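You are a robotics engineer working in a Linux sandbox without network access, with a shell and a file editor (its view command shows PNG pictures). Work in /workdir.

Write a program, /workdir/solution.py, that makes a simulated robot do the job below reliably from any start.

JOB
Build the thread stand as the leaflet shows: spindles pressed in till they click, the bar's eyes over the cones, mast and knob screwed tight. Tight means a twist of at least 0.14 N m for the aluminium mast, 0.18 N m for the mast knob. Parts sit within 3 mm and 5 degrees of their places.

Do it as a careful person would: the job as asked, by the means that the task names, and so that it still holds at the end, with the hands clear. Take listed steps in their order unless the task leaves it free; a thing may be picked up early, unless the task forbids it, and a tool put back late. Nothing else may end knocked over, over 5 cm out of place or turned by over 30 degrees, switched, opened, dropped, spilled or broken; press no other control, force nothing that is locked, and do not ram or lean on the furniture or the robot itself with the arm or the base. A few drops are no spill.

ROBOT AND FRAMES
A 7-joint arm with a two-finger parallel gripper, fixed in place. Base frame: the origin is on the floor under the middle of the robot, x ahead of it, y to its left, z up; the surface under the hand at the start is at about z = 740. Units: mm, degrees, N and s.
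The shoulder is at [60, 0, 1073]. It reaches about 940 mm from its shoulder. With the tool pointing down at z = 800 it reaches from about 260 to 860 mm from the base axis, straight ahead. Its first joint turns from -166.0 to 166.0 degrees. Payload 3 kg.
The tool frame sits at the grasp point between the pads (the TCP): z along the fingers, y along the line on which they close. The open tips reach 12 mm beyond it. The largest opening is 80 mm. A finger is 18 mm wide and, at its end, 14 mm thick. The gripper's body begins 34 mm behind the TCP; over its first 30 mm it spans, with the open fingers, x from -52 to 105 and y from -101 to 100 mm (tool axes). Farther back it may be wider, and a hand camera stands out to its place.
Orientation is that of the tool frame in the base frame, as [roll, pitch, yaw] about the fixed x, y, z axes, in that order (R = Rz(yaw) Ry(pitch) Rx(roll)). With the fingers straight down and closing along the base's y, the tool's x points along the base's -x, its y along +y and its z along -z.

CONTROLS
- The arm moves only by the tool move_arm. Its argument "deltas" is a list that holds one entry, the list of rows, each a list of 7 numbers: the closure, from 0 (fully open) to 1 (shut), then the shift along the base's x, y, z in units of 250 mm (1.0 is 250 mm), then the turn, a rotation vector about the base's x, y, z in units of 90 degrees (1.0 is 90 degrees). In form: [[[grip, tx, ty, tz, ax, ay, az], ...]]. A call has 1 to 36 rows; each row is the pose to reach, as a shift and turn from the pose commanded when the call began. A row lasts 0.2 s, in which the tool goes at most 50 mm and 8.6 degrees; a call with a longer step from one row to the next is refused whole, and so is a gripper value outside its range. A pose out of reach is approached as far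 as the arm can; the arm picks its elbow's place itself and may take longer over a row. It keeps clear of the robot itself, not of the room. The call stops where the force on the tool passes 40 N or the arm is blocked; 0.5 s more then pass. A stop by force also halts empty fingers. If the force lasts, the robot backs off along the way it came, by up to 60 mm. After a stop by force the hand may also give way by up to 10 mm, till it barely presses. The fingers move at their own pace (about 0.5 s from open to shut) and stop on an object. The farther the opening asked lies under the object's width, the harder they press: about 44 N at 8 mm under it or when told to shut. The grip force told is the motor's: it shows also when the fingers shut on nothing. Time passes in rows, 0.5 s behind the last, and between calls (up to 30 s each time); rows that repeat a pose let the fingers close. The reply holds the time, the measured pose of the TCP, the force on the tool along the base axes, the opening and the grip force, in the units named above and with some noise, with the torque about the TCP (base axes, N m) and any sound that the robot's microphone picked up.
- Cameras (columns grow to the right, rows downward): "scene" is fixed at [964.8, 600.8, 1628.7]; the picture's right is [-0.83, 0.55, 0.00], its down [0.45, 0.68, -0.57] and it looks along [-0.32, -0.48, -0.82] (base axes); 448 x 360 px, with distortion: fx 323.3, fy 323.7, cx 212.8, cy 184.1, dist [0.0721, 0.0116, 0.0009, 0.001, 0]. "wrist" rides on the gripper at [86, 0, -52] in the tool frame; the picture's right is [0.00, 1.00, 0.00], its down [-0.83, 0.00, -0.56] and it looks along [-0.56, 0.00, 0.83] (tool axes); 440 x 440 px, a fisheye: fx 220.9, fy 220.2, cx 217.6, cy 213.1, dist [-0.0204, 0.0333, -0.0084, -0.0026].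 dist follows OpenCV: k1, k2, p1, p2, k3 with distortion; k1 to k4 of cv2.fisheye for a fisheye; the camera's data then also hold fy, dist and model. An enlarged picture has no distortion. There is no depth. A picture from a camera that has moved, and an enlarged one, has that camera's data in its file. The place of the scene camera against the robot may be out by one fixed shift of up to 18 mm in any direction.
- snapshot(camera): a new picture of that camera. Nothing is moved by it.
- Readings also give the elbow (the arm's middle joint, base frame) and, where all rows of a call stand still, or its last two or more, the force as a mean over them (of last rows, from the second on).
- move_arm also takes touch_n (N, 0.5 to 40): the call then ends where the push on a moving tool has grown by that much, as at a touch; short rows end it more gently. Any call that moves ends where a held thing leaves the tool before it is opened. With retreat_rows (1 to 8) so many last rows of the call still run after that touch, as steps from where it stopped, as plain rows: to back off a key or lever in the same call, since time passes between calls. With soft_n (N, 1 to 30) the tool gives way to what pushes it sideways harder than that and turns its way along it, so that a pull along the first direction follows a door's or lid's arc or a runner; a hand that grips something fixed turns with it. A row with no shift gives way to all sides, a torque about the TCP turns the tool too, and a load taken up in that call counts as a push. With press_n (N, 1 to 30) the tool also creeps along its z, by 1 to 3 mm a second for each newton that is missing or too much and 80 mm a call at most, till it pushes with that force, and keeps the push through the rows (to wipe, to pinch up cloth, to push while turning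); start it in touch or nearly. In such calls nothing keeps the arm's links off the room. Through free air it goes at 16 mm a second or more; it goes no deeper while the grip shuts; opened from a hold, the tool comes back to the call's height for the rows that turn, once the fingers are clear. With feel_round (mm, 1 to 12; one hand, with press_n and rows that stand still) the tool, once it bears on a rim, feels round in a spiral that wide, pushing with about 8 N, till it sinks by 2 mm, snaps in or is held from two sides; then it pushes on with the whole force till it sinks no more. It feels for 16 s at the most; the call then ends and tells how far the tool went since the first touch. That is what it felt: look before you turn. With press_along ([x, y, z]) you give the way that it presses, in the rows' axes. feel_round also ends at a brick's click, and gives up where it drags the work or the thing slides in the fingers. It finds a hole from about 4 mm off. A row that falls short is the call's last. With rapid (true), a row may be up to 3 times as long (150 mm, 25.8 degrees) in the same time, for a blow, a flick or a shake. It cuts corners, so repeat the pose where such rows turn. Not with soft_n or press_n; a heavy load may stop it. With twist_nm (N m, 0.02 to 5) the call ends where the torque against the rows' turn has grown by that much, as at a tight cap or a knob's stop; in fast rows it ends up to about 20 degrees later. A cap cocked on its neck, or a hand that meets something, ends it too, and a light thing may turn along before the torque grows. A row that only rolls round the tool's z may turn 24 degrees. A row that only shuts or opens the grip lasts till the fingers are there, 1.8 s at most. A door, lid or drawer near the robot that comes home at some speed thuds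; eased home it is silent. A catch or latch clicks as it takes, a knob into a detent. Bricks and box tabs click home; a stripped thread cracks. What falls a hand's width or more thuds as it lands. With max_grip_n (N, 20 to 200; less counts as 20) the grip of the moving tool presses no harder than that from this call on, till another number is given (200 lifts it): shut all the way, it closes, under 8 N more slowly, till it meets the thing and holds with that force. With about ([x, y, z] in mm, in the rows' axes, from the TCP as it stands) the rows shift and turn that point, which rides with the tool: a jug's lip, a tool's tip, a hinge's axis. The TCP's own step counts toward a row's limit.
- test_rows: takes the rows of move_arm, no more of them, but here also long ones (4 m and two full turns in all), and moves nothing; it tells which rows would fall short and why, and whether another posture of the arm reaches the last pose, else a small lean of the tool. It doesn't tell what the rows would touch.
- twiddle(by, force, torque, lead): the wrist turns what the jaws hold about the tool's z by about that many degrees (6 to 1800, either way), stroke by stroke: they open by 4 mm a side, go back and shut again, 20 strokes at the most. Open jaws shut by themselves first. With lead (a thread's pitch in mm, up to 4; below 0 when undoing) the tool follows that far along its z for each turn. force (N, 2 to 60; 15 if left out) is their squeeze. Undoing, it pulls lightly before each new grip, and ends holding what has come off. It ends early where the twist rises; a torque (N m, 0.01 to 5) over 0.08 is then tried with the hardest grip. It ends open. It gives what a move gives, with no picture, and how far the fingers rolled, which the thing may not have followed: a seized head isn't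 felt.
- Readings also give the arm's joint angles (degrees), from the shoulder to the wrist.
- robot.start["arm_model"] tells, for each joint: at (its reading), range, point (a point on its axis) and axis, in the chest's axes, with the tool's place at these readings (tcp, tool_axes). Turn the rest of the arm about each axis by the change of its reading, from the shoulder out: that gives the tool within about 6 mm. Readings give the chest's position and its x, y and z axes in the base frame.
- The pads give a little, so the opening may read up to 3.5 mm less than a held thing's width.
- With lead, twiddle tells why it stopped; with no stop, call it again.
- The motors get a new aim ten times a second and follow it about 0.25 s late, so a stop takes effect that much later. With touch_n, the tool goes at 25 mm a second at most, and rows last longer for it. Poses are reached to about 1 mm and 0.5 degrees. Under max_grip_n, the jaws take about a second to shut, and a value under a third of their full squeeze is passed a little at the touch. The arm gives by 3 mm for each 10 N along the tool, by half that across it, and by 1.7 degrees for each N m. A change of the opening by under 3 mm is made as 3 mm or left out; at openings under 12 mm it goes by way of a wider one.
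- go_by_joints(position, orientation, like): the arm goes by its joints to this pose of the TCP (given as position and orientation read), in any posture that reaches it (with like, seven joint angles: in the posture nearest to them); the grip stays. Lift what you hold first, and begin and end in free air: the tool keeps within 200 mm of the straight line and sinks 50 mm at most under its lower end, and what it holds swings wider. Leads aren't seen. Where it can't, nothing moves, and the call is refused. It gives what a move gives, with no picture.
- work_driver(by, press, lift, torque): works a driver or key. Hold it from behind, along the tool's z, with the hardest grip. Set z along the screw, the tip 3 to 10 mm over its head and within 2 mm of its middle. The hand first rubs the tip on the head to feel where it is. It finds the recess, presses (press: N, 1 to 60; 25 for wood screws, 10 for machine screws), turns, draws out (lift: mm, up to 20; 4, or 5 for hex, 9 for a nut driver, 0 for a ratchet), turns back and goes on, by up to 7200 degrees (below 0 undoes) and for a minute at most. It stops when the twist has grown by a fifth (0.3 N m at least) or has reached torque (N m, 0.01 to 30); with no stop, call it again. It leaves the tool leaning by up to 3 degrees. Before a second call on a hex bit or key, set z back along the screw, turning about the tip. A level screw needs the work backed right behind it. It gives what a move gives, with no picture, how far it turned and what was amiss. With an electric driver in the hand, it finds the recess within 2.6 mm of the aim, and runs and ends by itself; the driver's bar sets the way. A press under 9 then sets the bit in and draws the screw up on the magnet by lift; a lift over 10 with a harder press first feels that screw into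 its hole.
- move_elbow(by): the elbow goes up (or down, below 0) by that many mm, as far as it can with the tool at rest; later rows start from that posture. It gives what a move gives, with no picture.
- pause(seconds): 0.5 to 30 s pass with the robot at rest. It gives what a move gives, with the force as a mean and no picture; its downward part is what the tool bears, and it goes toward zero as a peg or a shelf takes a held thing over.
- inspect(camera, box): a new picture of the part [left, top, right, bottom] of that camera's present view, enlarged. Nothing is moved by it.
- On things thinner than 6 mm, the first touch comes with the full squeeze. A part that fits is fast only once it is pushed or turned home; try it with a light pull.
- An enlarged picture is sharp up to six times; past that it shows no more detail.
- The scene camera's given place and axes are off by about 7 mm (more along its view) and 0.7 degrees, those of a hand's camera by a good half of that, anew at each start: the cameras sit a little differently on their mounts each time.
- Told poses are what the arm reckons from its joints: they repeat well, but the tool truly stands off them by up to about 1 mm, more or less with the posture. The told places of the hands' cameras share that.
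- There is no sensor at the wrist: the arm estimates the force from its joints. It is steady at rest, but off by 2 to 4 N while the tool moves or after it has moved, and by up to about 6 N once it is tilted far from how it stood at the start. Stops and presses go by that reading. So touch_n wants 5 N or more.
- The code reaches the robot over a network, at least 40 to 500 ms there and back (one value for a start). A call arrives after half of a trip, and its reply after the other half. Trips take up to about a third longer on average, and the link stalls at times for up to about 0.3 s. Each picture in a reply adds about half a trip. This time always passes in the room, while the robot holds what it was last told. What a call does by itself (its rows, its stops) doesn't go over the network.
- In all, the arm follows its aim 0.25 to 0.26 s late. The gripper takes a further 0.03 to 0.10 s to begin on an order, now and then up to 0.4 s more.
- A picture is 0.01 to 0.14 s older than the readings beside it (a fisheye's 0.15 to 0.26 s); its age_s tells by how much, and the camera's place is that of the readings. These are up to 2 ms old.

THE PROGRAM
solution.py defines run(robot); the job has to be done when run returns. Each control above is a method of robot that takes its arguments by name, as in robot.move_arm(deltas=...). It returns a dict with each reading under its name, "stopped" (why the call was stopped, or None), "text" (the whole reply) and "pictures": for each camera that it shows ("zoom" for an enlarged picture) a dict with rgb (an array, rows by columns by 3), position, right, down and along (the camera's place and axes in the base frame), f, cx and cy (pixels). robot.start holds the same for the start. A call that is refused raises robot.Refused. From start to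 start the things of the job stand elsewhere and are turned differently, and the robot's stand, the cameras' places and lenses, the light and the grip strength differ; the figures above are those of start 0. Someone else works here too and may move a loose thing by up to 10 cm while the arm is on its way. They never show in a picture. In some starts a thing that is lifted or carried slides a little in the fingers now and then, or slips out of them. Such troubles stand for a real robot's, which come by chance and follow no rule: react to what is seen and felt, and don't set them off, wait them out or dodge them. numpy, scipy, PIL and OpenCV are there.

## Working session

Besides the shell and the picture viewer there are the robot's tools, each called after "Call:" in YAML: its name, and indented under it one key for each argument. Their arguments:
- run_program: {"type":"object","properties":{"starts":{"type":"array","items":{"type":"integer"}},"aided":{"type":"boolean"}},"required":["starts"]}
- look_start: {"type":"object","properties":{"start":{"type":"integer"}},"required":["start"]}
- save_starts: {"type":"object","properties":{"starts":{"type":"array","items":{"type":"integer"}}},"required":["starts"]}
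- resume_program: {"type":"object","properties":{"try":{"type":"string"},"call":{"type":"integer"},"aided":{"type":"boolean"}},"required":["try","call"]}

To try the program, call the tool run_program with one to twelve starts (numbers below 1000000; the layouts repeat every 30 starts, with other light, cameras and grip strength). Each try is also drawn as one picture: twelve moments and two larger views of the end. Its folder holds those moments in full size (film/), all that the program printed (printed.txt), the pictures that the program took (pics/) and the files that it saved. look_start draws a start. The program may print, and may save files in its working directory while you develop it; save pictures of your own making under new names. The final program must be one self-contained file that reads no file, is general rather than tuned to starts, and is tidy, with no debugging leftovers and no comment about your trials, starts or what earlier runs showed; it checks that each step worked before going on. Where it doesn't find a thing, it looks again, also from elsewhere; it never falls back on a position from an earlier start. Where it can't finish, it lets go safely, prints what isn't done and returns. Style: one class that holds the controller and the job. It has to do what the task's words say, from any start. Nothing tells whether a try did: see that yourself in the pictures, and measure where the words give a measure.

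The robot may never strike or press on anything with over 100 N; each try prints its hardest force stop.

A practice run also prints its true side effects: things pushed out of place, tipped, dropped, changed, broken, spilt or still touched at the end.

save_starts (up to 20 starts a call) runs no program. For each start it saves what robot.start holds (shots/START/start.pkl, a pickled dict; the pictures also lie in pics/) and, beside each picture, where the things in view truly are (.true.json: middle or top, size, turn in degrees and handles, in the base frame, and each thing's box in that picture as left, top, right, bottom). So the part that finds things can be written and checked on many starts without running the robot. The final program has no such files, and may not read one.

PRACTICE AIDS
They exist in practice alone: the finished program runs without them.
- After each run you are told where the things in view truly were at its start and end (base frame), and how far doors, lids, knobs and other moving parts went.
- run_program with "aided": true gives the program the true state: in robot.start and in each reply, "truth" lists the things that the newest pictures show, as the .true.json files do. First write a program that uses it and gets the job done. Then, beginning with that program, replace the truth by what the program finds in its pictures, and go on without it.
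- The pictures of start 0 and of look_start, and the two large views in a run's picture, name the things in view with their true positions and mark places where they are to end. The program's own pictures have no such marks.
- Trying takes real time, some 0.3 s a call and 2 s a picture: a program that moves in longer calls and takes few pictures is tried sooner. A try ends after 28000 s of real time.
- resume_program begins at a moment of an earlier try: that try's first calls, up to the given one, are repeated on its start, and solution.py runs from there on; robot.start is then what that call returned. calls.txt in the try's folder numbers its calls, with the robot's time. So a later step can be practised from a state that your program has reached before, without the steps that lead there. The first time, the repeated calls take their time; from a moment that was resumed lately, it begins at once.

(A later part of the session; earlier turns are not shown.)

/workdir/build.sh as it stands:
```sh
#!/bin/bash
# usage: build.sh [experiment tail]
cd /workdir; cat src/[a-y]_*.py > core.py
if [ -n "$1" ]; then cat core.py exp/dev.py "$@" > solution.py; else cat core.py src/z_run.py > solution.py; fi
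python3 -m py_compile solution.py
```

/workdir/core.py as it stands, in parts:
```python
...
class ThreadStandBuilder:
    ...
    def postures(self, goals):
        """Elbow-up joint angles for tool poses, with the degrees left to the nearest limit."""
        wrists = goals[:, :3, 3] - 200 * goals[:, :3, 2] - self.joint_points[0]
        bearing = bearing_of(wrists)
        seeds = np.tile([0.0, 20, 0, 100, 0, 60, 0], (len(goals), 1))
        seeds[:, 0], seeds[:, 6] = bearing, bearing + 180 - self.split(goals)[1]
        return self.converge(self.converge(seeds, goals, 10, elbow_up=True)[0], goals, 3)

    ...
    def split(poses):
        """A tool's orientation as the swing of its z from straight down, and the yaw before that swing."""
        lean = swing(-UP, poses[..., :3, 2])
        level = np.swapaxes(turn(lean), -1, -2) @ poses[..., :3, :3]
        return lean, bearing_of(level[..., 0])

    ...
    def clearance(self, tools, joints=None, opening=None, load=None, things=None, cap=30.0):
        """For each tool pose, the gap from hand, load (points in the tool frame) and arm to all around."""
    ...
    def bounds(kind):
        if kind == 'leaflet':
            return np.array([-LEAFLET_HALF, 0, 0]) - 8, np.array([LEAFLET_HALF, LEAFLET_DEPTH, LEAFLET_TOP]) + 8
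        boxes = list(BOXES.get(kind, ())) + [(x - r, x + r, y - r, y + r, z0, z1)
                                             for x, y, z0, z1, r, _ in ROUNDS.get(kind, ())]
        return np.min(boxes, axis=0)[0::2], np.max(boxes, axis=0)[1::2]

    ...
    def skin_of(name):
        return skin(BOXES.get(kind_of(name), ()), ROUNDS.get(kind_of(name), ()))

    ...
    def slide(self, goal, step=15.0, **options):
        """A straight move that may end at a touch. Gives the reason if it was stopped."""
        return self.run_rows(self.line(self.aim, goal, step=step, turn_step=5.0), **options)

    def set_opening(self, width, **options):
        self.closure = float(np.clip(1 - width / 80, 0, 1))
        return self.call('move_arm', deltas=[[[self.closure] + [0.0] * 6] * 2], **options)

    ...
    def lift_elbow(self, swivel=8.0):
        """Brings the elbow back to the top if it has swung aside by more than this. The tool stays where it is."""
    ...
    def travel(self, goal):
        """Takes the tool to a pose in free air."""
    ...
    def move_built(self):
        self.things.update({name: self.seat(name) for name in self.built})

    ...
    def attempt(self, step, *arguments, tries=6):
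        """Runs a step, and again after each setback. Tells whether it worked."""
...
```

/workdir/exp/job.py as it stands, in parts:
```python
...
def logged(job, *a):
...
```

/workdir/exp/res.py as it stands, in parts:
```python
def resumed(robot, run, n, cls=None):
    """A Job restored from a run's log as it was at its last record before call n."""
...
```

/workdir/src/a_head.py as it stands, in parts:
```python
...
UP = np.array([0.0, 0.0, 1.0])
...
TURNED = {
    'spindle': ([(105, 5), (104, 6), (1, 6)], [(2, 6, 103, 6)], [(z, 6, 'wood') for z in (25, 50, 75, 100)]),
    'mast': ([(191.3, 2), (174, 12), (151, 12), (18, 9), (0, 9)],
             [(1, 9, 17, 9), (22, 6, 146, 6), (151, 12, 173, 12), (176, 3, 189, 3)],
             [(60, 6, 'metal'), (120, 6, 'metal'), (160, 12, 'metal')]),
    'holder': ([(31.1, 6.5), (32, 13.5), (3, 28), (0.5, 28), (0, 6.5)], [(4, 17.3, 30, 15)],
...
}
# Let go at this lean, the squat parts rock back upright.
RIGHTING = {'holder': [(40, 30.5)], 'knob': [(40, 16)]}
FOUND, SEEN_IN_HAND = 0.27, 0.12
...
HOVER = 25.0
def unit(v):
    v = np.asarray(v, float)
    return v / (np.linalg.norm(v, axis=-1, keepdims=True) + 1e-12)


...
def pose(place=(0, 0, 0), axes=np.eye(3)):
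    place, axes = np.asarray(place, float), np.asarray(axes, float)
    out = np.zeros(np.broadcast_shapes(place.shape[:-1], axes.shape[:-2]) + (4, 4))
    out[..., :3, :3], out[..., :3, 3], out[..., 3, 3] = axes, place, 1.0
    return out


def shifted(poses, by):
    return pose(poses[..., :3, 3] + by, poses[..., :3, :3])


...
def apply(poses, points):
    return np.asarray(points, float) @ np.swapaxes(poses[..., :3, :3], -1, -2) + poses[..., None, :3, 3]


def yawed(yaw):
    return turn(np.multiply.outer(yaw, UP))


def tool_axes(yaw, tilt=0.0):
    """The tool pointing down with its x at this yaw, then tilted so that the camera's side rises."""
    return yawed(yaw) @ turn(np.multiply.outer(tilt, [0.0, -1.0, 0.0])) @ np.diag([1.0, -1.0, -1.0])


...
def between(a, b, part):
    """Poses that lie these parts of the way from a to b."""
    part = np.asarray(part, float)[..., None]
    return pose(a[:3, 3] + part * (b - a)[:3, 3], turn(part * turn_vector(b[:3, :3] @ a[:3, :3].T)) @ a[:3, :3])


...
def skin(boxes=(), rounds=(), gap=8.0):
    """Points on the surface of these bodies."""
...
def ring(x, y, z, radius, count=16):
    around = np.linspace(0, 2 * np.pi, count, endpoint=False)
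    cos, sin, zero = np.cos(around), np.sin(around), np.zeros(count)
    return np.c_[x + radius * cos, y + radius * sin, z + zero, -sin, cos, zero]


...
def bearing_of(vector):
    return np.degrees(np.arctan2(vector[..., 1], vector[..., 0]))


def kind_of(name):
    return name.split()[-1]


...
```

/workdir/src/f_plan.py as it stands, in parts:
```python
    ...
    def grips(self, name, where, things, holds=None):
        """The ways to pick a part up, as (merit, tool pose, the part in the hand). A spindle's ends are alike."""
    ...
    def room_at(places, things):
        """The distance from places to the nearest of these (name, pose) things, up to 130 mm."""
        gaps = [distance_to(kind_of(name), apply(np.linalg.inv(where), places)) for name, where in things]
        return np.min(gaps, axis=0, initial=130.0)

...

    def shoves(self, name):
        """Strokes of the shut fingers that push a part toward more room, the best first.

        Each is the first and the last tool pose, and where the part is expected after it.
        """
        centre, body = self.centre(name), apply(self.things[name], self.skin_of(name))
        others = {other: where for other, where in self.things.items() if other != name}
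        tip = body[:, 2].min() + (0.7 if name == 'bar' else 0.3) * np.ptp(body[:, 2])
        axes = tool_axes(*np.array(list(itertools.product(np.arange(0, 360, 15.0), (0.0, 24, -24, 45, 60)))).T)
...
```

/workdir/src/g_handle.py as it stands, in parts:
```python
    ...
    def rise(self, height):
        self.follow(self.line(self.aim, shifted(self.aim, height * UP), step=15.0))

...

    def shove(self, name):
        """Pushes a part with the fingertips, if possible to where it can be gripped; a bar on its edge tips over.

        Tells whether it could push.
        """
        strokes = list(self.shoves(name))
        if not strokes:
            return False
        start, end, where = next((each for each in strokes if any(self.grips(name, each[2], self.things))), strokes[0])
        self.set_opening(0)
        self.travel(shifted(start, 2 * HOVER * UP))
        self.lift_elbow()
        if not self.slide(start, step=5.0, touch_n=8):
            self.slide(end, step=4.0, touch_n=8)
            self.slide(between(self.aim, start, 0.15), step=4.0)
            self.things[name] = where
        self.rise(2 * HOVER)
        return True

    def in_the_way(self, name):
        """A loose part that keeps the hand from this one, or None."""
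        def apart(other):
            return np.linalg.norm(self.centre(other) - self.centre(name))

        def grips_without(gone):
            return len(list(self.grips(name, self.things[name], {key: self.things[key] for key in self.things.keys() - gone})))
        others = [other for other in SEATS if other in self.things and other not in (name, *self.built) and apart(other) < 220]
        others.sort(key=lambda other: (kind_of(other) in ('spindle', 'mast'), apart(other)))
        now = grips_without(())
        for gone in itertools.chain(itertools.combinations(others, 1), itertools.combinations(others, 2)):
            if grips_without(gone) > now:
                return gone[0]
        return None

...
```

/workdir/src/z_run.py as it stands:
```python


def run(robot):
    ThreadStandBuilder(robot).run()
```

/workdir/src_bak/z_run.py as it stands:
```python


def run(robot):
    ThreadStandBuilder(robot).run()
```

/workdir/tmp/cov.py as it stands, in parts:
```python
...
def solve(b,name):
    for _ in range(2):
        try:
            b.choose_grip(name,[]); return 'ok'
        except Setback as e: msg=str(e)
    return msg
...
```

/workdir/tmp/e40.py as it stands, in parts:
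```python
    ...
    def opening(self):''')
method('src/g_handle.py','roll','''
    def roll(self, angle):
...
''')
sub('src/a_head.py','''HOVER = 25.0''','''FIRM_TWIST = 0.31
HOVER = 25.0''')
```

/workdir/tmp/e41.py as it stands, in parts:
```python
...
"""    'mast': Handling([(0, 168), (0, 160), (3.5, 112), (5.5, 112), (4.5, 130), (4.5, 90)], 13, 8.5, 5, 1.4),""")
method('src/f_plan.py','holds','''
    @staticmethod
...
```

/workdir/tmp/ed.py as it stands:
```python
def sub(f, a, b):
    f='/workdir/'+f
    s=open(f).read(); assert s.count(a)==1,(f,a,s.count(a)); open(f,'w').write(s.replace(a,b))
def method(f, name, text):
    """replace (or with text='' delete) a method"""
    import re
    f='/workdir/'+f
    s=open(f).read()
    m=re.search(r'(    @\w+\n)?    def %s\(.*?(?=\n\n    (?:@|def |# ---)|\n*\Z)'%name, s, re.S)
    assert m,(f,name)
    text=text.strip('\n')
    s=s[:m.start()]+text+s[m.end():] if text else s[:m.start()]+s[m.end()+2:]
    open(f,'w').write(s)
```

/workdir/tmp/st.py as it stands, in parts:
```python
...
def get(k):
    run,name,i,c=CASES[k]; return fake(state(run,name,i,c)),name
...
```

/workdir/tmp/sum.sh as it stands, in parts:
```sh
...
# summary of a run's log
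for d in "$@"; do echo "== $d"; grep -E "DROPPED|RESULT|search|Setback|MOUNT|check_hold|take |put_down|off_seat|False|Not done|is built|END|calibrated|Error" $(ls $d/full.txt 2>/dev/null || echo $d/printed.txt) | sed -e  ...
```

```bash
cd /workdir; python3 - <<'E'
import sys; sys.path.insert(0,'tmp')
from ed import *
sub('src/a_head.py',"""# Let go at this lean, the squat parts rock back upright.
RIGHTING = {'holder': [(40, 30.5)], 'knob': [(40, 16)]}""","""# Let go at these leans, the squat parts rock to the nearest of their rests.
RIGHTING = {'holder': [(40, 30.5)], 'knob': [(40, 16), (100, 16)]}""")
s=open('src/f_plan.py').read()
i=s.index('    def shoves(self, name):')
s=s[:i]+'''    def spare_room(self, tools, things, heights=(0,)):
        """For the shut hand at each of these poses and so much higher: the room to spare, below 0 where it lacks."""
        spare = np.full(len(tools), 99.0)
        for height in heights:
            good = spare > 0
            if good.any():
                raised = shifted(tools[good], height * UP)
                joints, room = self.postures(raised)
                gap = self.clearance(raised, joints, 0.0, things=things) - (5 if height > 10 else 2)
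                spare[good] = np.minimum(spare[good], np.minimum(gap, room - 5))
        return spare

    def touches(self, name, way):
        """Tool poses from which the shut fingers move a part that way, and whether they drag it.

        They stand behind it to push it. A low part can also be dragged by pressing on its top; a round one that lies,
        only along itself.
        """
        centre, body, axis = self.centre(name), apply(self.things[name], self.skin_of(name)), self.long_axis(name)
        axes = tool_axes(*np.array(list(itertools.product(np.arange(0, 360, 15.0), (0.0, 12, 24, -24, 45, 60)))).T)
        tips = pose(9 * np.sign(np.round(axes[:, 2, :1], 2)) * axes[:, :, 0] - 12 * axes[:, :, 2], axes)
        lane = body[np.abs((body - centre) @ np.cross(UP, way)) < 12]
        height = body[:, 2].min() + (0.7 if name == 'bar' else 0.3) * np.ptp(body[:, 2])
        ahead = (apply(tips, skin([(-9, 9, -14, 14, 0, 12)], gap=30.0)) @ way).max(axis=1)
        back = ((lane - centre) @ way).min() - 6 - ahead
        yield shifted(tips, np.r_[centre[:2], height] + np.outer(back, way)), False
        rolls = kind_of(name) in TURNED and abs(self.things[name][2, 2]) < 0.7
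        if np.ptp(body[:, 2]) < 35 and not (rolls and abs(way @ unit(axis)) < 0.97):
            for spot in centre + np.outer((0, 0.35, -0.35), axis):
                top = body[np.linalg.norm((body - spot)[:, :2], axis=1) < 14, 2].max()
                yield shifted(tips, np.r_[spot[:2], top]), True

    def long_axis(self, name):
        """The vector along a part's length."""
        column = 0 if name == 'bar' else 2
        return self.things[name][:3, column] * np.ptp(self.bounds(kind_of(name)), axis=0)[column]

    def shifts(self, name):
        """Level shifts that a part has room for: the short ones first, and of them those toward more room."""
        centre, body = self.centre(name), apply(self.things[name], self.skin_of(name))
        others = [item for item in self.things.items() if item[0] != name]
        on_edge = name == 'bar' and abs(self.things[name][2, 2]) < 0.7

        def merit(way):
            ahead = centre + np.outer((45, 90, 180), way)
            room = self.room_at(ahead + 25 * UP, others) - np.maximum(np.abs(np.hypot(*ahead.T[:2]) - 620) - 120, 0)
            return room.mean() + 300 * on_edge * abs(way @ self.things[name][:3, 2])
        ways = ring(0, 0, 0, 1, 24)[:, :3] @ yawed(bearing_of(self.long_axis(name))).T
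        for length, way in itertools.product((15, 40) if on_edge else (40, 80, 140, 220), sorted(ways, key=merit)[::-1]):
            gaps = [self.room_at(body + far * way, others).min() for far in range(0, length + 10, 10)]
            if min(gaps) > min(gaps[0], 0) - 2:
                yield length * way

    def stroke_for(self, name, shift):
        """A stroke of the shut fingers that shifts a part, as (first tool pose, last tool pose, drags), or None."""
        others = {other: where for other, where in self.things.items() if other != name}
        for tools, drags in self.touches(name, unit(shift)):
            if drags or np.linalg.norm(shift) < 100:
                run = shift + (0 if drags else 6) * unit(shift)
                spare = self.spare_room(tools, self.things, (5 * drags, 15, 2 * HOVER))
                for part in np.linspace(1, 0, 2 + int(np.linalg.norm(shift) / 30)):
                    good = spare > 0
                    heights = (0, 15, 2 * HOVER) if part == 1 else (0,)
                    spare[good] = np.minimum(spare[good], self.spare_room(shifted(tools[good], part * run), others, heights))
                if spare.max() > 0:
                    return tools[spare.argmax()], shifted(tools[spare.argmax()], run), drags
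        return None
'''
open('src/f_plan.py','w').write(s)
s=open('src/g_handle.py').read()
i=s.index('    def shove(self, name):'); j=s.index('    def in_the_way(self, name):')
s=s[:i]+'''    def shove(self, name):
        """Moves a part with the fingertips, if possible to where it has more grips; a bar on its edge tips over.

        Tells whether it could.
        """
        def grips_after(shift):
            return len(list(self.grips(name, shifted(self.things[name], shift), self.things)))
        now, first = grips_after(0), None
        for shift in self.shifts(name):
            stroke = self.stroke_for(name, shift)
            if stroke:
                first = first or (shift, stroke)
                if grips_after(shift) > now + 1:
                    first = shift, stroke
                    break
        if not first:
            return False
        shift, (start, end, drags) = first
        self.set_opening(0)
        self.travel(shifted(start, 2 * HOVER * UP))
        self.lift_elbow()
        if drags:
            self.slide(shifted(start, 12 * UP), step=8.0, touch_n=8)
            self.slide(shifted(start, -4 * UP), step=1.0, touch_n=5)
            self.slide(shifted(self.aim, shift), step=4.0, press_n=7, press_along=[0, 0, -1])
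        elif not self.slide(start, step=5.0, touch_n=8):
            self.slide(end, step=4.0, touch_n=8)
            self.slide(between(self.aim, start, 0.15), step=4.0)
        self.things[name] = shifted(self.things[name], shift)
        self.rise(2 * HOVER)
        return True

'''+s[j:]
open('src/g_handle.py','w').write(s)
E
./build.sh; cd tmp; cat > t_s.py <<'E'
from st import *
for k in sys.argv[1]:
    b,name=get(k); t0=time.process_time()
    sl=[]
    b.slide=lambda g,**k: sl.append((g[:3,3].round().tolist(),b.split(g)[0].round().tolist(),k.get('press_n')))
    c0=b.centre(name); print(k,name,solve(b,name),b.ops,round(time.process_time()-t0),c0,b.centre(name),b.things[name][:3,2]); print('   ',sl)
E
python3 t_s.py bc & python3 t_s.py dea; wait
```

```text
d knob ok ['pick knob'] 17 [761.06 195.31 747.7 ] [749.56 -60.04 764.  ] [-0.64  0.75 -0.17]
    []
e bar ok ['shove'] 38 [408.3  546.26 743.8 ] [368.36 544.1  743.8 ] [0. 0. 1.]
    [([406.0, 544.0, 774.0], [-17.0, 17.0, 0.0], None), ([406.0, 544.0, 758.0], [-17.0, 17.0, 0.0], None), ([387.0, 576.0, 872.0], [-0.0, 0.0, 0.0], 7)]
b bar ok ['shove'] 30 [555.63 310.96 744.12] [670.3  230.64 744.12] [-0. -0.  1.]
    [([593.0, 280.0, 775.0], [-17.0, 17.0, 0.0], None), ([593.0, 280.0, 759.0], [-17.0, 17.0, 0.0], None), ([718.0, 183.0, 918.0], [0.0, -0.0, 0.0], 7)]
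c second spindle ok ['shove', 'shove', 'shove', 'shove', 'pick second spindle'] 138 [545.71 256.19 745.99] [525. 575. 746.] [-1.   -0.05  0.  ]
    [([542.0, 256.0, 779.0], [0.0, 24.0, -0.0], None), ([542.0, 256.0, 763.0], [0.0, 24.0, -0.0], None), ([585.0, 246.0, 907.0], [0.0, -0.0, 0.0], 7), ([550.0, 367.0, 758.0], [0.0, 24.0, -0.0], None), ([551.0, 321.0, 758.0], [0.0, 24.0, -0.0], None), ([572.0, 231.0, 884.0], [-3.0, 3.0, 0.0], None), ([553.0, 254.0, 779.0], [-6.0, 23.0, 0.0], None), ([553.0, 254.0, 763.0], [-6.0, 23.0, 0.0], None), ([585.0, 246.0, 907.0], [0.0, -0.0, 0.0], 7), ([543.0, 293.0, 758.0], [0.0, 24.0, -0.0], None), ([589.0, 295.0, 758.0], [0.0, 24.0, -0.0], None), ([571.0, 220.0, 884.0], [2.0, 3.0, -0.0], None)]Traceback (most recent call last):
  File "/workdir/tmp/t_s.py", line 6, in <module>
    c0=b.centre(name); print(k,name,solve(b,name),b.ops,round(time.process_time()-t0),c0,b.centre(name),b.things[name][:3,2]); print('   ',sl)
                                    ~~~~~^^^^^^^^
  File "/workdir/tmp/cov.py", line 51, in solve
    b.choose_grip(name,[]); return 'ok'
    ~~~~~~~~~~~~~^^^^^^^^^
  File "/workdir/core.py", line 1825, in choose_grip
    if not (other and self.set_aside(other, self.locate(other)) or self.shove(name)):
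                                                                   ~~~~~~~~~~^^^^^^
  File "/workdir/tmp/cov.py", line 15, in shove
    ok=super().shove(name,*a)
  File "/workdir/core.py", line 1773, in shove
    stroke = self.stroke_for(name, shift)
  File "/workdir/core.py", line 1449, in stroke_for
    for tools, drags in self.touches(name, unit(shift)):
                        ~~~~~~~~~~~~^^^^^^^^^^^^^^^^^^^
  File "/workdir/core.py", line 1422, in touches
    top = body[np.linalg.norm((body - spot)[:, :2], axis=1) < 14, 2].max()
    return umr_maximum(a, axis, None, out, keepdims, initial, where)
ValueError: zero-size array to reduction operation maximum which has no identity
```

```bash
cd /workdir; python3 - <<'E'
import sys; sys.path.insert(0,'tmp')
from ed import *
sub('src/f_plan.py',"""            for spot in centre + np.outer((0, 0.35, -0.35), axis):
                top = body[np.linalg.norm((body - spot)[:, :2], axis=1) < 14, 2].max()
""","""            for spot in centre + np.outer((0, 0.35, -0.35) if np.hypot(*axis[:2]) > 60 else (0,), axis):
                top = body[np.linalg.norm((body - spot)[:, :2], axis=1) < 18, 2].max()
""")
s=open('src/f_plan.py').read()
i=s.index('    def shifts(self, name):'); j=s.index('    def stroke_for(')
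s=s[:i]+'''    def shifts(self, name):
        """Level shifts that a part has room for, first those that take it farthest into the open for their length."""
        body = apply(self.things[name], self.skin_of(name))
        others = [item for item in self.things.items() if item[0] != name]
        on_edge = name == 'bar' and abs(self.things[name][2, 2]) < 0.7
        ways = ring(0, 0, 0, 1, 24)[:, :3] @ yawed(bearing_of(self.long_axis(name))).T

        def merit(shift):
            awkward = max(abs(np.hypot(*(self.centre(name) + shift)[:2]) - 620) - 120, 0)
            across = on_edge * abs(unit(shift) @ self.things[name][:3, 2])
            return self.room_at(body[::5] + shift + 30 * UP, others).mean() - awkward - np.linalg.norm(shift) / 5 + 300 * across
        lengths = (15, 40) if on_edge else (40, 80, 140, 220)
        for shift in sorted(np.vstack([length * ways for length in lengths]), key=merit, reverse=True):
            parts = np.linspace(0, 1, 2 + int(np.linalg.norm(shift) / 10))
            gaps = [self.room_at(body + part * shift, others).min() for part in parts]
            if min(gaps) > min(gaps[0], 0) - 2:
                yield shift

'''+s[j:]
open('src/f_plan.py','w').write(s)
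E
grep -n -B2 -A1 "the bar cannot be gripped" runs/042_start73/full.txt | head -8 | cut -c1-150; tail -30 runs/042_start73/calls.txt | head -8
cat > exp/x.py <<'E'

def run(robot):
    b = resumed(robot, '042_start73', 402)
    def job():
        for name in ('bar',):
            if b.attempt(b.mount, name): b.built.append(name); b.move_built()
        print('RESULT', b.built[-1])
    b.run = job
    logged(b)
E
./build.sh exp/job.py exp/res.py exp/x.py; cd tmp; python3 t_s.py bc & python3 t_s.py ea; wait
```

```text
646-  #402 inspect
647-[940s cpu 130] refine bar True [0.83, 0.82] at [555.63 311.12 743.6 ] tilt 0.0 yaw 145.0 err [-0.37  0.12 -0.4 ] true yaw -35.0
648:Setback: the bar cannot be gripped.
649-  #403 move_arm  p[603.4, 263.9, 918.0] d[-0.3  0.2  0.3] F[-0.4, 0.06, -1.16] T[-0.11, -0.1, 0.01] w20.2 g0.1 q[  49   22  -24  115   12   45 -11
--
655-  #407 inspect
656-[962s cpu 143] refine bar True [0.75, 0.83] at [555.55 311.1  744.08] tilt 0.0 yaw 145.0 err [-0.45  0.1   0.08] true yaw -35.0
657:Setback: the bar cannot be gripped.
400 937.9 s move_arm
401 940.5 s move_arm
402 940.6 s inspect
403 954.6 s move_arm
404 957.3 s move_arm
405 957.4 s inspect
406 962.2 s move_arm
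407 962.3 s inspect
e bar ok ['shove'] 21 [408.3  546.26 743.8 ] [212.11 645.8  743.8 ] [0. 0. 1.]
    [([406.0, 544.0, 774.0], [-17.0, 17.0, 0.0], None), ([406.0, 544.0, 758.0], [-17.0, 17.0, 0.0], None), ([231.0, 678.0, 872.0], [-0.0, 0.0, 0.0], 7)]
a second holder ok ['shove'] 8 [ 869.71 -292.5   756.02] [ 715.47 -449.37  756.02] [-0. -0.  1.]
    [([868.0, -292.0, 799.0], [0.0, -45.0, 0.0], None), ([868.0, -292.0, 783.0], [0.0, -45.0, 0.0], None), ([662.0, -398.0, 940.0], [0.0, -0.0, 0.0], 7)]
b bar ok ['shove'] 37 [555.63 310.96 744.12] [670.3  230.64 744.12] [-0. -0.  1.]
    [([593.0, 280.0, 775.0], [-17.0, 17.0, 0.0], None), ([593.0, 280.0, 759.0], [-17.0, 17.0, 0.0], None), ([718.0, 183.0, 918.0], [0.0, -0.0, 0.0], 7)]
c second spindle ok ['shove', 'shove', 'shove', 'shove', 'pick second spindle'] 139 [545.71 256.19 745.99] [525. 575. 746.] [-1.   -0.05  0.  ]
    [([548.0, 255.0, 779.0], [22.0, 39.0, -0.0], None), ([548.0, 255.0, 763.0], [22.0, 39.0, -0.0], None), ([585.0, 246.0, 907.0], [0.0, -0.0, 0.0], 7), ([550.0, 367.0, 758.0], [0.0, 24.0, -0.0], None), ([551.0, 321.0, 758.0], [0.0, 24.0, -0.0], None), ([572.0, 231.0, 884.0], [-3.0, 3.0, 0.0], None), ([553.0, 255.0, 779.0], [0.0, 24.0, -0.0], None), ([553.0, 255.0, 763.0], [0.0, 24.0, -0.0], None), ([585.0, 246.0, 907.0], [0.0, -0.0, 0.0], 7), ([543.0, 293.0, 758.0], [0.0, 24.0, -0.0], None), ([589.0, 295.0, 758.0], [0.0, 24.0, -0.0], None), ([571.0, 220.0, 884.0], [2.0, 3.0, -0.0], None)]
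```

Call:
resume_program:
  try: "042_start73"
  call: 402
  aided: true

```text
start 73: the program ran to its end; ended at 1050 s after 39 calls; force stops 0; side effects: none; picture: runs/043_start73/film.png
truly, at the start (base frame, mm): oblong iron foot middle [570.0, 446.0, 757.0], turned 34.0 degrees; cone holder middle [625.0, 279.0, 756.0], turned -74.0 degrees; red thread cone middle [765.0, 123.0, 792.0], turned -145.0 degrees; cone holder middle [809.0, 343.0, 764.0], turned 135.0 degrees; blue thread cone middle [848.0, 264.0, 800.0], turned -85.0 degrees; thread guide bar middle [462.0, 671.0, 760.0], turned 129.0 degrees; wooden spindle middle [420.0, 580.0, 800.0], turned 129.0 degrees; wooden spindle middle [383.0, 627.0, 800.0], turned 129.0 degrees; aluminium mast middle [338.0, 683.0, 844.0], turned 129.0 degrees; mast knob middle [426.0, 643.0, 756.0], turned -45.0 degrees; mast board middle [411.0, 663.0, 754.0], turned 129.0 degrees; thread stand leaflet middle [421.0, 272.0, 873.0], turned 135.0 degrees
truly, at the end (base frame, mm): oblong iron foot middle [570.0, 446.0, 757.0], turned 34.0 degrees; cone holder middle [522.0, 414.0, 786.0], turned 2.0 degrees; red thread cone middle [522.0, 414.0, 825.0], turned -91.0 degrees; cone holder middle [618.0, 478.0, 786.0], turned -45.0 degrees; blue thread cone middle [618.0, 477.0, 825.0], turned 84.0 degrees; thread guide bar middle [570.0, 446.0, 941.0], turned 33.0 degrees; wooden spindle middle [522.0, 414.0, 809.0], turned -19.0 degrees; wooden spindle middle [618.0, 478.0, 809.0], turned 103.0 degrees; aluminium mast middle [570.0, 446.0, 858.0], turned 103.0 degrees; mast knob middle [425.0, 643.0, 756.0], turned -45.0 degrees; thread stand leaflet middle [421.0, 272.0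, 873.0], turned 135.0 degrees; cone board middle [811.0, 277.0, 744.0], turned 135.0 degrees; mast board middle [411.0, 662.0, 754.0], turned 129.0 degrees
RESULT bar
```

```bash
cd /workdir; sed -e 's/np.float64//g; s/array//g; s/  */ /g' runs/043_start73/full.txt | cut -c1-220 | head -40
```

```text
[941s cpu 1] MOUNT bar
 #403 move_arm p[591.1, 301.1, 872.0] d[-0.1 -0.5 0.1] F[0.4, -2.8, -1.3] T[0.38, -0.08, -0.09] w10.1 g0.1 q[ 46 27 -17 114 12 41 -143]
 #404 inspect
[943s cpu 1] refine bar True [0.81] at [553.89 310.74 742.29] tilt 10.1 yaw 144.8 err [-2.11 -0.26 -1.71] true yaw -35.0
 #405 move_arm p[580.7, 336.9, 869.9] d[ 0.8 0.1 -0.7] F[0.5, -0.2, 0.1] T[-0.06, -0.02, 0.09] w10.1 g0.1 q[ 42 28 -9 112 6 41 -196]
 #406 inspect
[948s cpu 2] refine bar True [0.74, 0.83] at [555.25 311.09 743.85] tilt 0.0 yaw 145.0 err [-0.75 0.09 -0.15] true yaw -35.0
 #407 move_arm p[580.7, 336.9, 869.9] d[ 0.6 0.1 -0.6] F[0.55, -0.2, 0.04] T[-0.05, -0.04, 0.08] w0.0 g24.3 q[ 42 28 -9 112 6 41 -196]
 #408 move_arm p[585.9, 314.6, 991.9] d[ 0.7 -0.1 -0.6] F[-0.4, -1.7, -1.4] T[0.15, -0.03, -0.06] w0.0 g24.3 q[ 48 22 -18 101 4 68 -126]
 #409 move_arm p[590.9, 288.7, 992.2] d[-0.3 0.1 -0.3] F[0.4, -0.7, -2.3] T[-0.04, 0.09, -0.17] w0.0 g24.4 q[ 57 30 -33 91 9 83 -48]
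 #410 move_arm p[593.4, 280.6, 812.2] d[ 0.4 0. -0.3] F[-1.8, -1.1, -1.5] T[-0.08, -0.22, -0.02] w0.0 g24.4 q[ 56 48 -32 93 18 70 -26]
 #411 move_elbow {'by': 150} p[593.2, 279.9, 812.1] d[ 0.1 -0.7 -0.3] F[-0.3, -1.1, -1.8] T[-0.07, -0.04, -0.12] w0.0 g24.6 q[ 41 43 -13 93 3 68 -18] out of reach, approached as far as the arm can: row 1
 #412 go_by_joints {'position': [593.2, 279.9, 812.1], 'orientation': [-179.8, -23.9, -135.0], 'like': [29.558373143867154, 42.25569832921846, 3.5414883465479717e-15, 93.0328613626515, -6.749911321932577, 68.034993888205
 #413 move_arm {'touch_n': 8} p[593.0, 280.7, 774.8] d[-0. 0.1 0.3] F[-0.8, 0.0, -1.5] T[0.01, -0.16, -0.09] w0.0 g24.2 q[ 30 46 -1 92 -7 65 -11]
 #414 move_arm {'touch_n': 5} p[593.1, 280.8, 762.1] d[0. 0. 0.] F[0.7, 1.2, -0.7] T[-0.14, 0.08, 0.09] w0.0 g24.5 q[ 30 48 0 92 -6 64 -12] stopped in row 17: the force on the tool changed by as much as was asked; the co
 #415 move_arm {'press_n': 7, 'press_along': [0, 0, -1]} p[652.7, 240.8, 762.2] d[0. 0. 0.] F[-1.8, -0.5, 6.3] T[0.02, 0.06, -0.1] w0.0 g24.7 q[ 26 54 -2 81 -7 68 -17]
 #416 move_arm {'press_n': 7, 'press_along': [0, 0, -1]} p[708.4, 201.7, 761.8] d[0. 0. 0.] F[-0.9, 0.4, 6.6] T[0.02, 0.15, -0.18] w0.0 g24.3 q[ 22 62 -3 66 -8 74 -22]
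 #417 move_arm p[707.3, 200.2, 807.9] d[-0.4 -0.2 -4.2] F[1.1, -0.1, -2.2] T[-0.15, 0.02, -0.19] w0.0 g24.0 q[ 22 56 -3 68 -8 77 -22]
 #418 move_arm p[661.0, 195.3, 871.8] d[ 0.6 0.2 -0.4] F[-0.3, -2.5, -0.4] T[0.32, -0.03, -0.19] w0.0 g24.5 q[ 11 29 7 109 -6 42 -53]
 #419 inspect
[1007s cpu 27] refine bar True [0.84] at [670.22 231.98 744.22] tilt 0.0 yaw 145.0 err [-0.78 0.98 0.22] true yaw -35.0
 #420 move_arm p[642.9, 226.9, 901.6] d[ 0.3 -0.4 -0.5] F[-0.4, 0.2, 1.1] T[0.11, -0.15, -0.04] w0.0 g24.3 q[ 22 25 -1 110 1 45 8]
 #421 move_arm p[634.9, 241.3, 872.6] d[ 0.3 -0.2 0. ] F[-1.0, -1.9, -1.5] T[0.03, -0.1, 0.03] w0.0 g24.0 q[ 28 28 -5 111 4 41 36]
 #422 inspect
[1013s cpu 28] refine bar True [0.84, 0.73] at [670.34 232.09 744.06] tilt 0.0 yaw 145.0 err [-0.66 1.09 0.06] true yaw -35.0
[1013s cpu 28] take bar point [-24. -0. 13.5] tilt 0.0 tool [689.99 218.31 753.56] lean (([ 0., -0., 0.]), (144.9586185570185))
 #423 move_arm p[635.0, 241.3, 872.6] d[ 0.3 -0.2 0. ] F[-0.94, -1.74, -1.48] T[0.02, -0.08, 0.03] w33.1 g0.0 q[ 28 28 -5 111 4 41 36]
 #424 move_arm p[690.2, 218.3, 802.9] d[ 0.2 -0. -0.7] F[-1.5, -1.6, -1.2] T[0.13, -0.23, 0.14] w33.1 g0.1 q[26 42 -8 99 8 40 49]
 #425 inspect
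[1018s cpu 29] refine bar True [0.84, 0.73, 0.8] at [670.38 232.14 744.01] tilt 0.0 yaw 144.9 err [-0.62 1.14 0.01] true yaw -35.0
 #426 move_arm p[690.1, 218.4, 793.2] d[ 0.1 0. -0.3] F[0.9, -2.2, -1.2] T[0.27, 0.06, -0.14] w33.1 g0.1 q[26 43 -8 98 8 39 49]
 #427 move_arm {'touch_n': 10} p[689.9, 218.5, 753.0] d[-0.1 0.1 -0.5] F[0.8, 0.1, -0.4] T[-0.01, -0.02, 0.11] w33.1 g0.0 q[26 48 -7 97 9 36 49]
 #428 move_arm p[689.8, 218.7, 753.2] d[-0.2 0.3 -0.2] F[1.35, 1.66, -0.7] T[-0.25, 0.15, -0.05] w19.1 g31.0 q[26 48 -7 97 9 36 49]
 #429 move_arm {'touch_n': 12} p[690.2, 218.1, 803.8] d[ 0.2 -0.3 0.4] F[-0.4, -1.4, -1.5] T[0.28, -0.05, -0.1] w19.1 g31.3 q[27 42 -8 99 8 40 49]
 #430 move_arm p[589.7, 459.3, 991.9] d[ 0. -0.1 -0.3] F[-0.6, -1.2, 0.6] T[-0.08, 0.03, 0.01] w19.1 g31.1 q[35 31 7 86 -4 63 10]
 #431 inspect
 #432 inspect
 #433 inspect
 seen 0.65 1 141 [ 0.24 -0.18 -0.06] [ 0. -0.07 0.08]
[1032s cpu 31] check_hold bar shift [0. 0. 0.] turn [0. 0. 0.] score 0.65 at [570. 446.28 982.7 ] tilt 0.1 yaw -146.5 err [-0. 1.28 -0.3 ] true yaw 33.0
```

```bash
cd /workdir; cat build.sh; wc -l src/*.py; ls; ls runs | tail -20
```

```text
#!/bin/bash
# usage: build.sh [experiment tail]
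cd /workdir; cat src/[a-y]_*.py > core.py
if [ -n "$1" ]; then cat core.py exp/dev.py "$@" > solution.py; else cat core.py src/z_run.py > solution.py; fi
python3 -m py_compile solution.py
   293 src/a_head.py
   339 src/b_motion.py
    89 src/c_camera.py
   338 src/d_match.py
   189 src/e_find.py
   213 src/f_plan.py
   369 src/g_handle.py
   111 src/h_job.py
     4 src/z_run.py
  1945 total
__pycache__
base.py
build.sh
core.py
exp
mont.py
pics
runs
shots
solution.py
src
src_bak
src_bak_0240
start0
tmp
033_start42
033_start44
033_start46
034_start44
035_start44
036_start44
037_start44
038_start44
039_start44
040_start61
040_start63
040_start66
040_start72
041_start106
041_start96
042_start65
042_start68
042_start73
042_start77
043_start73
```

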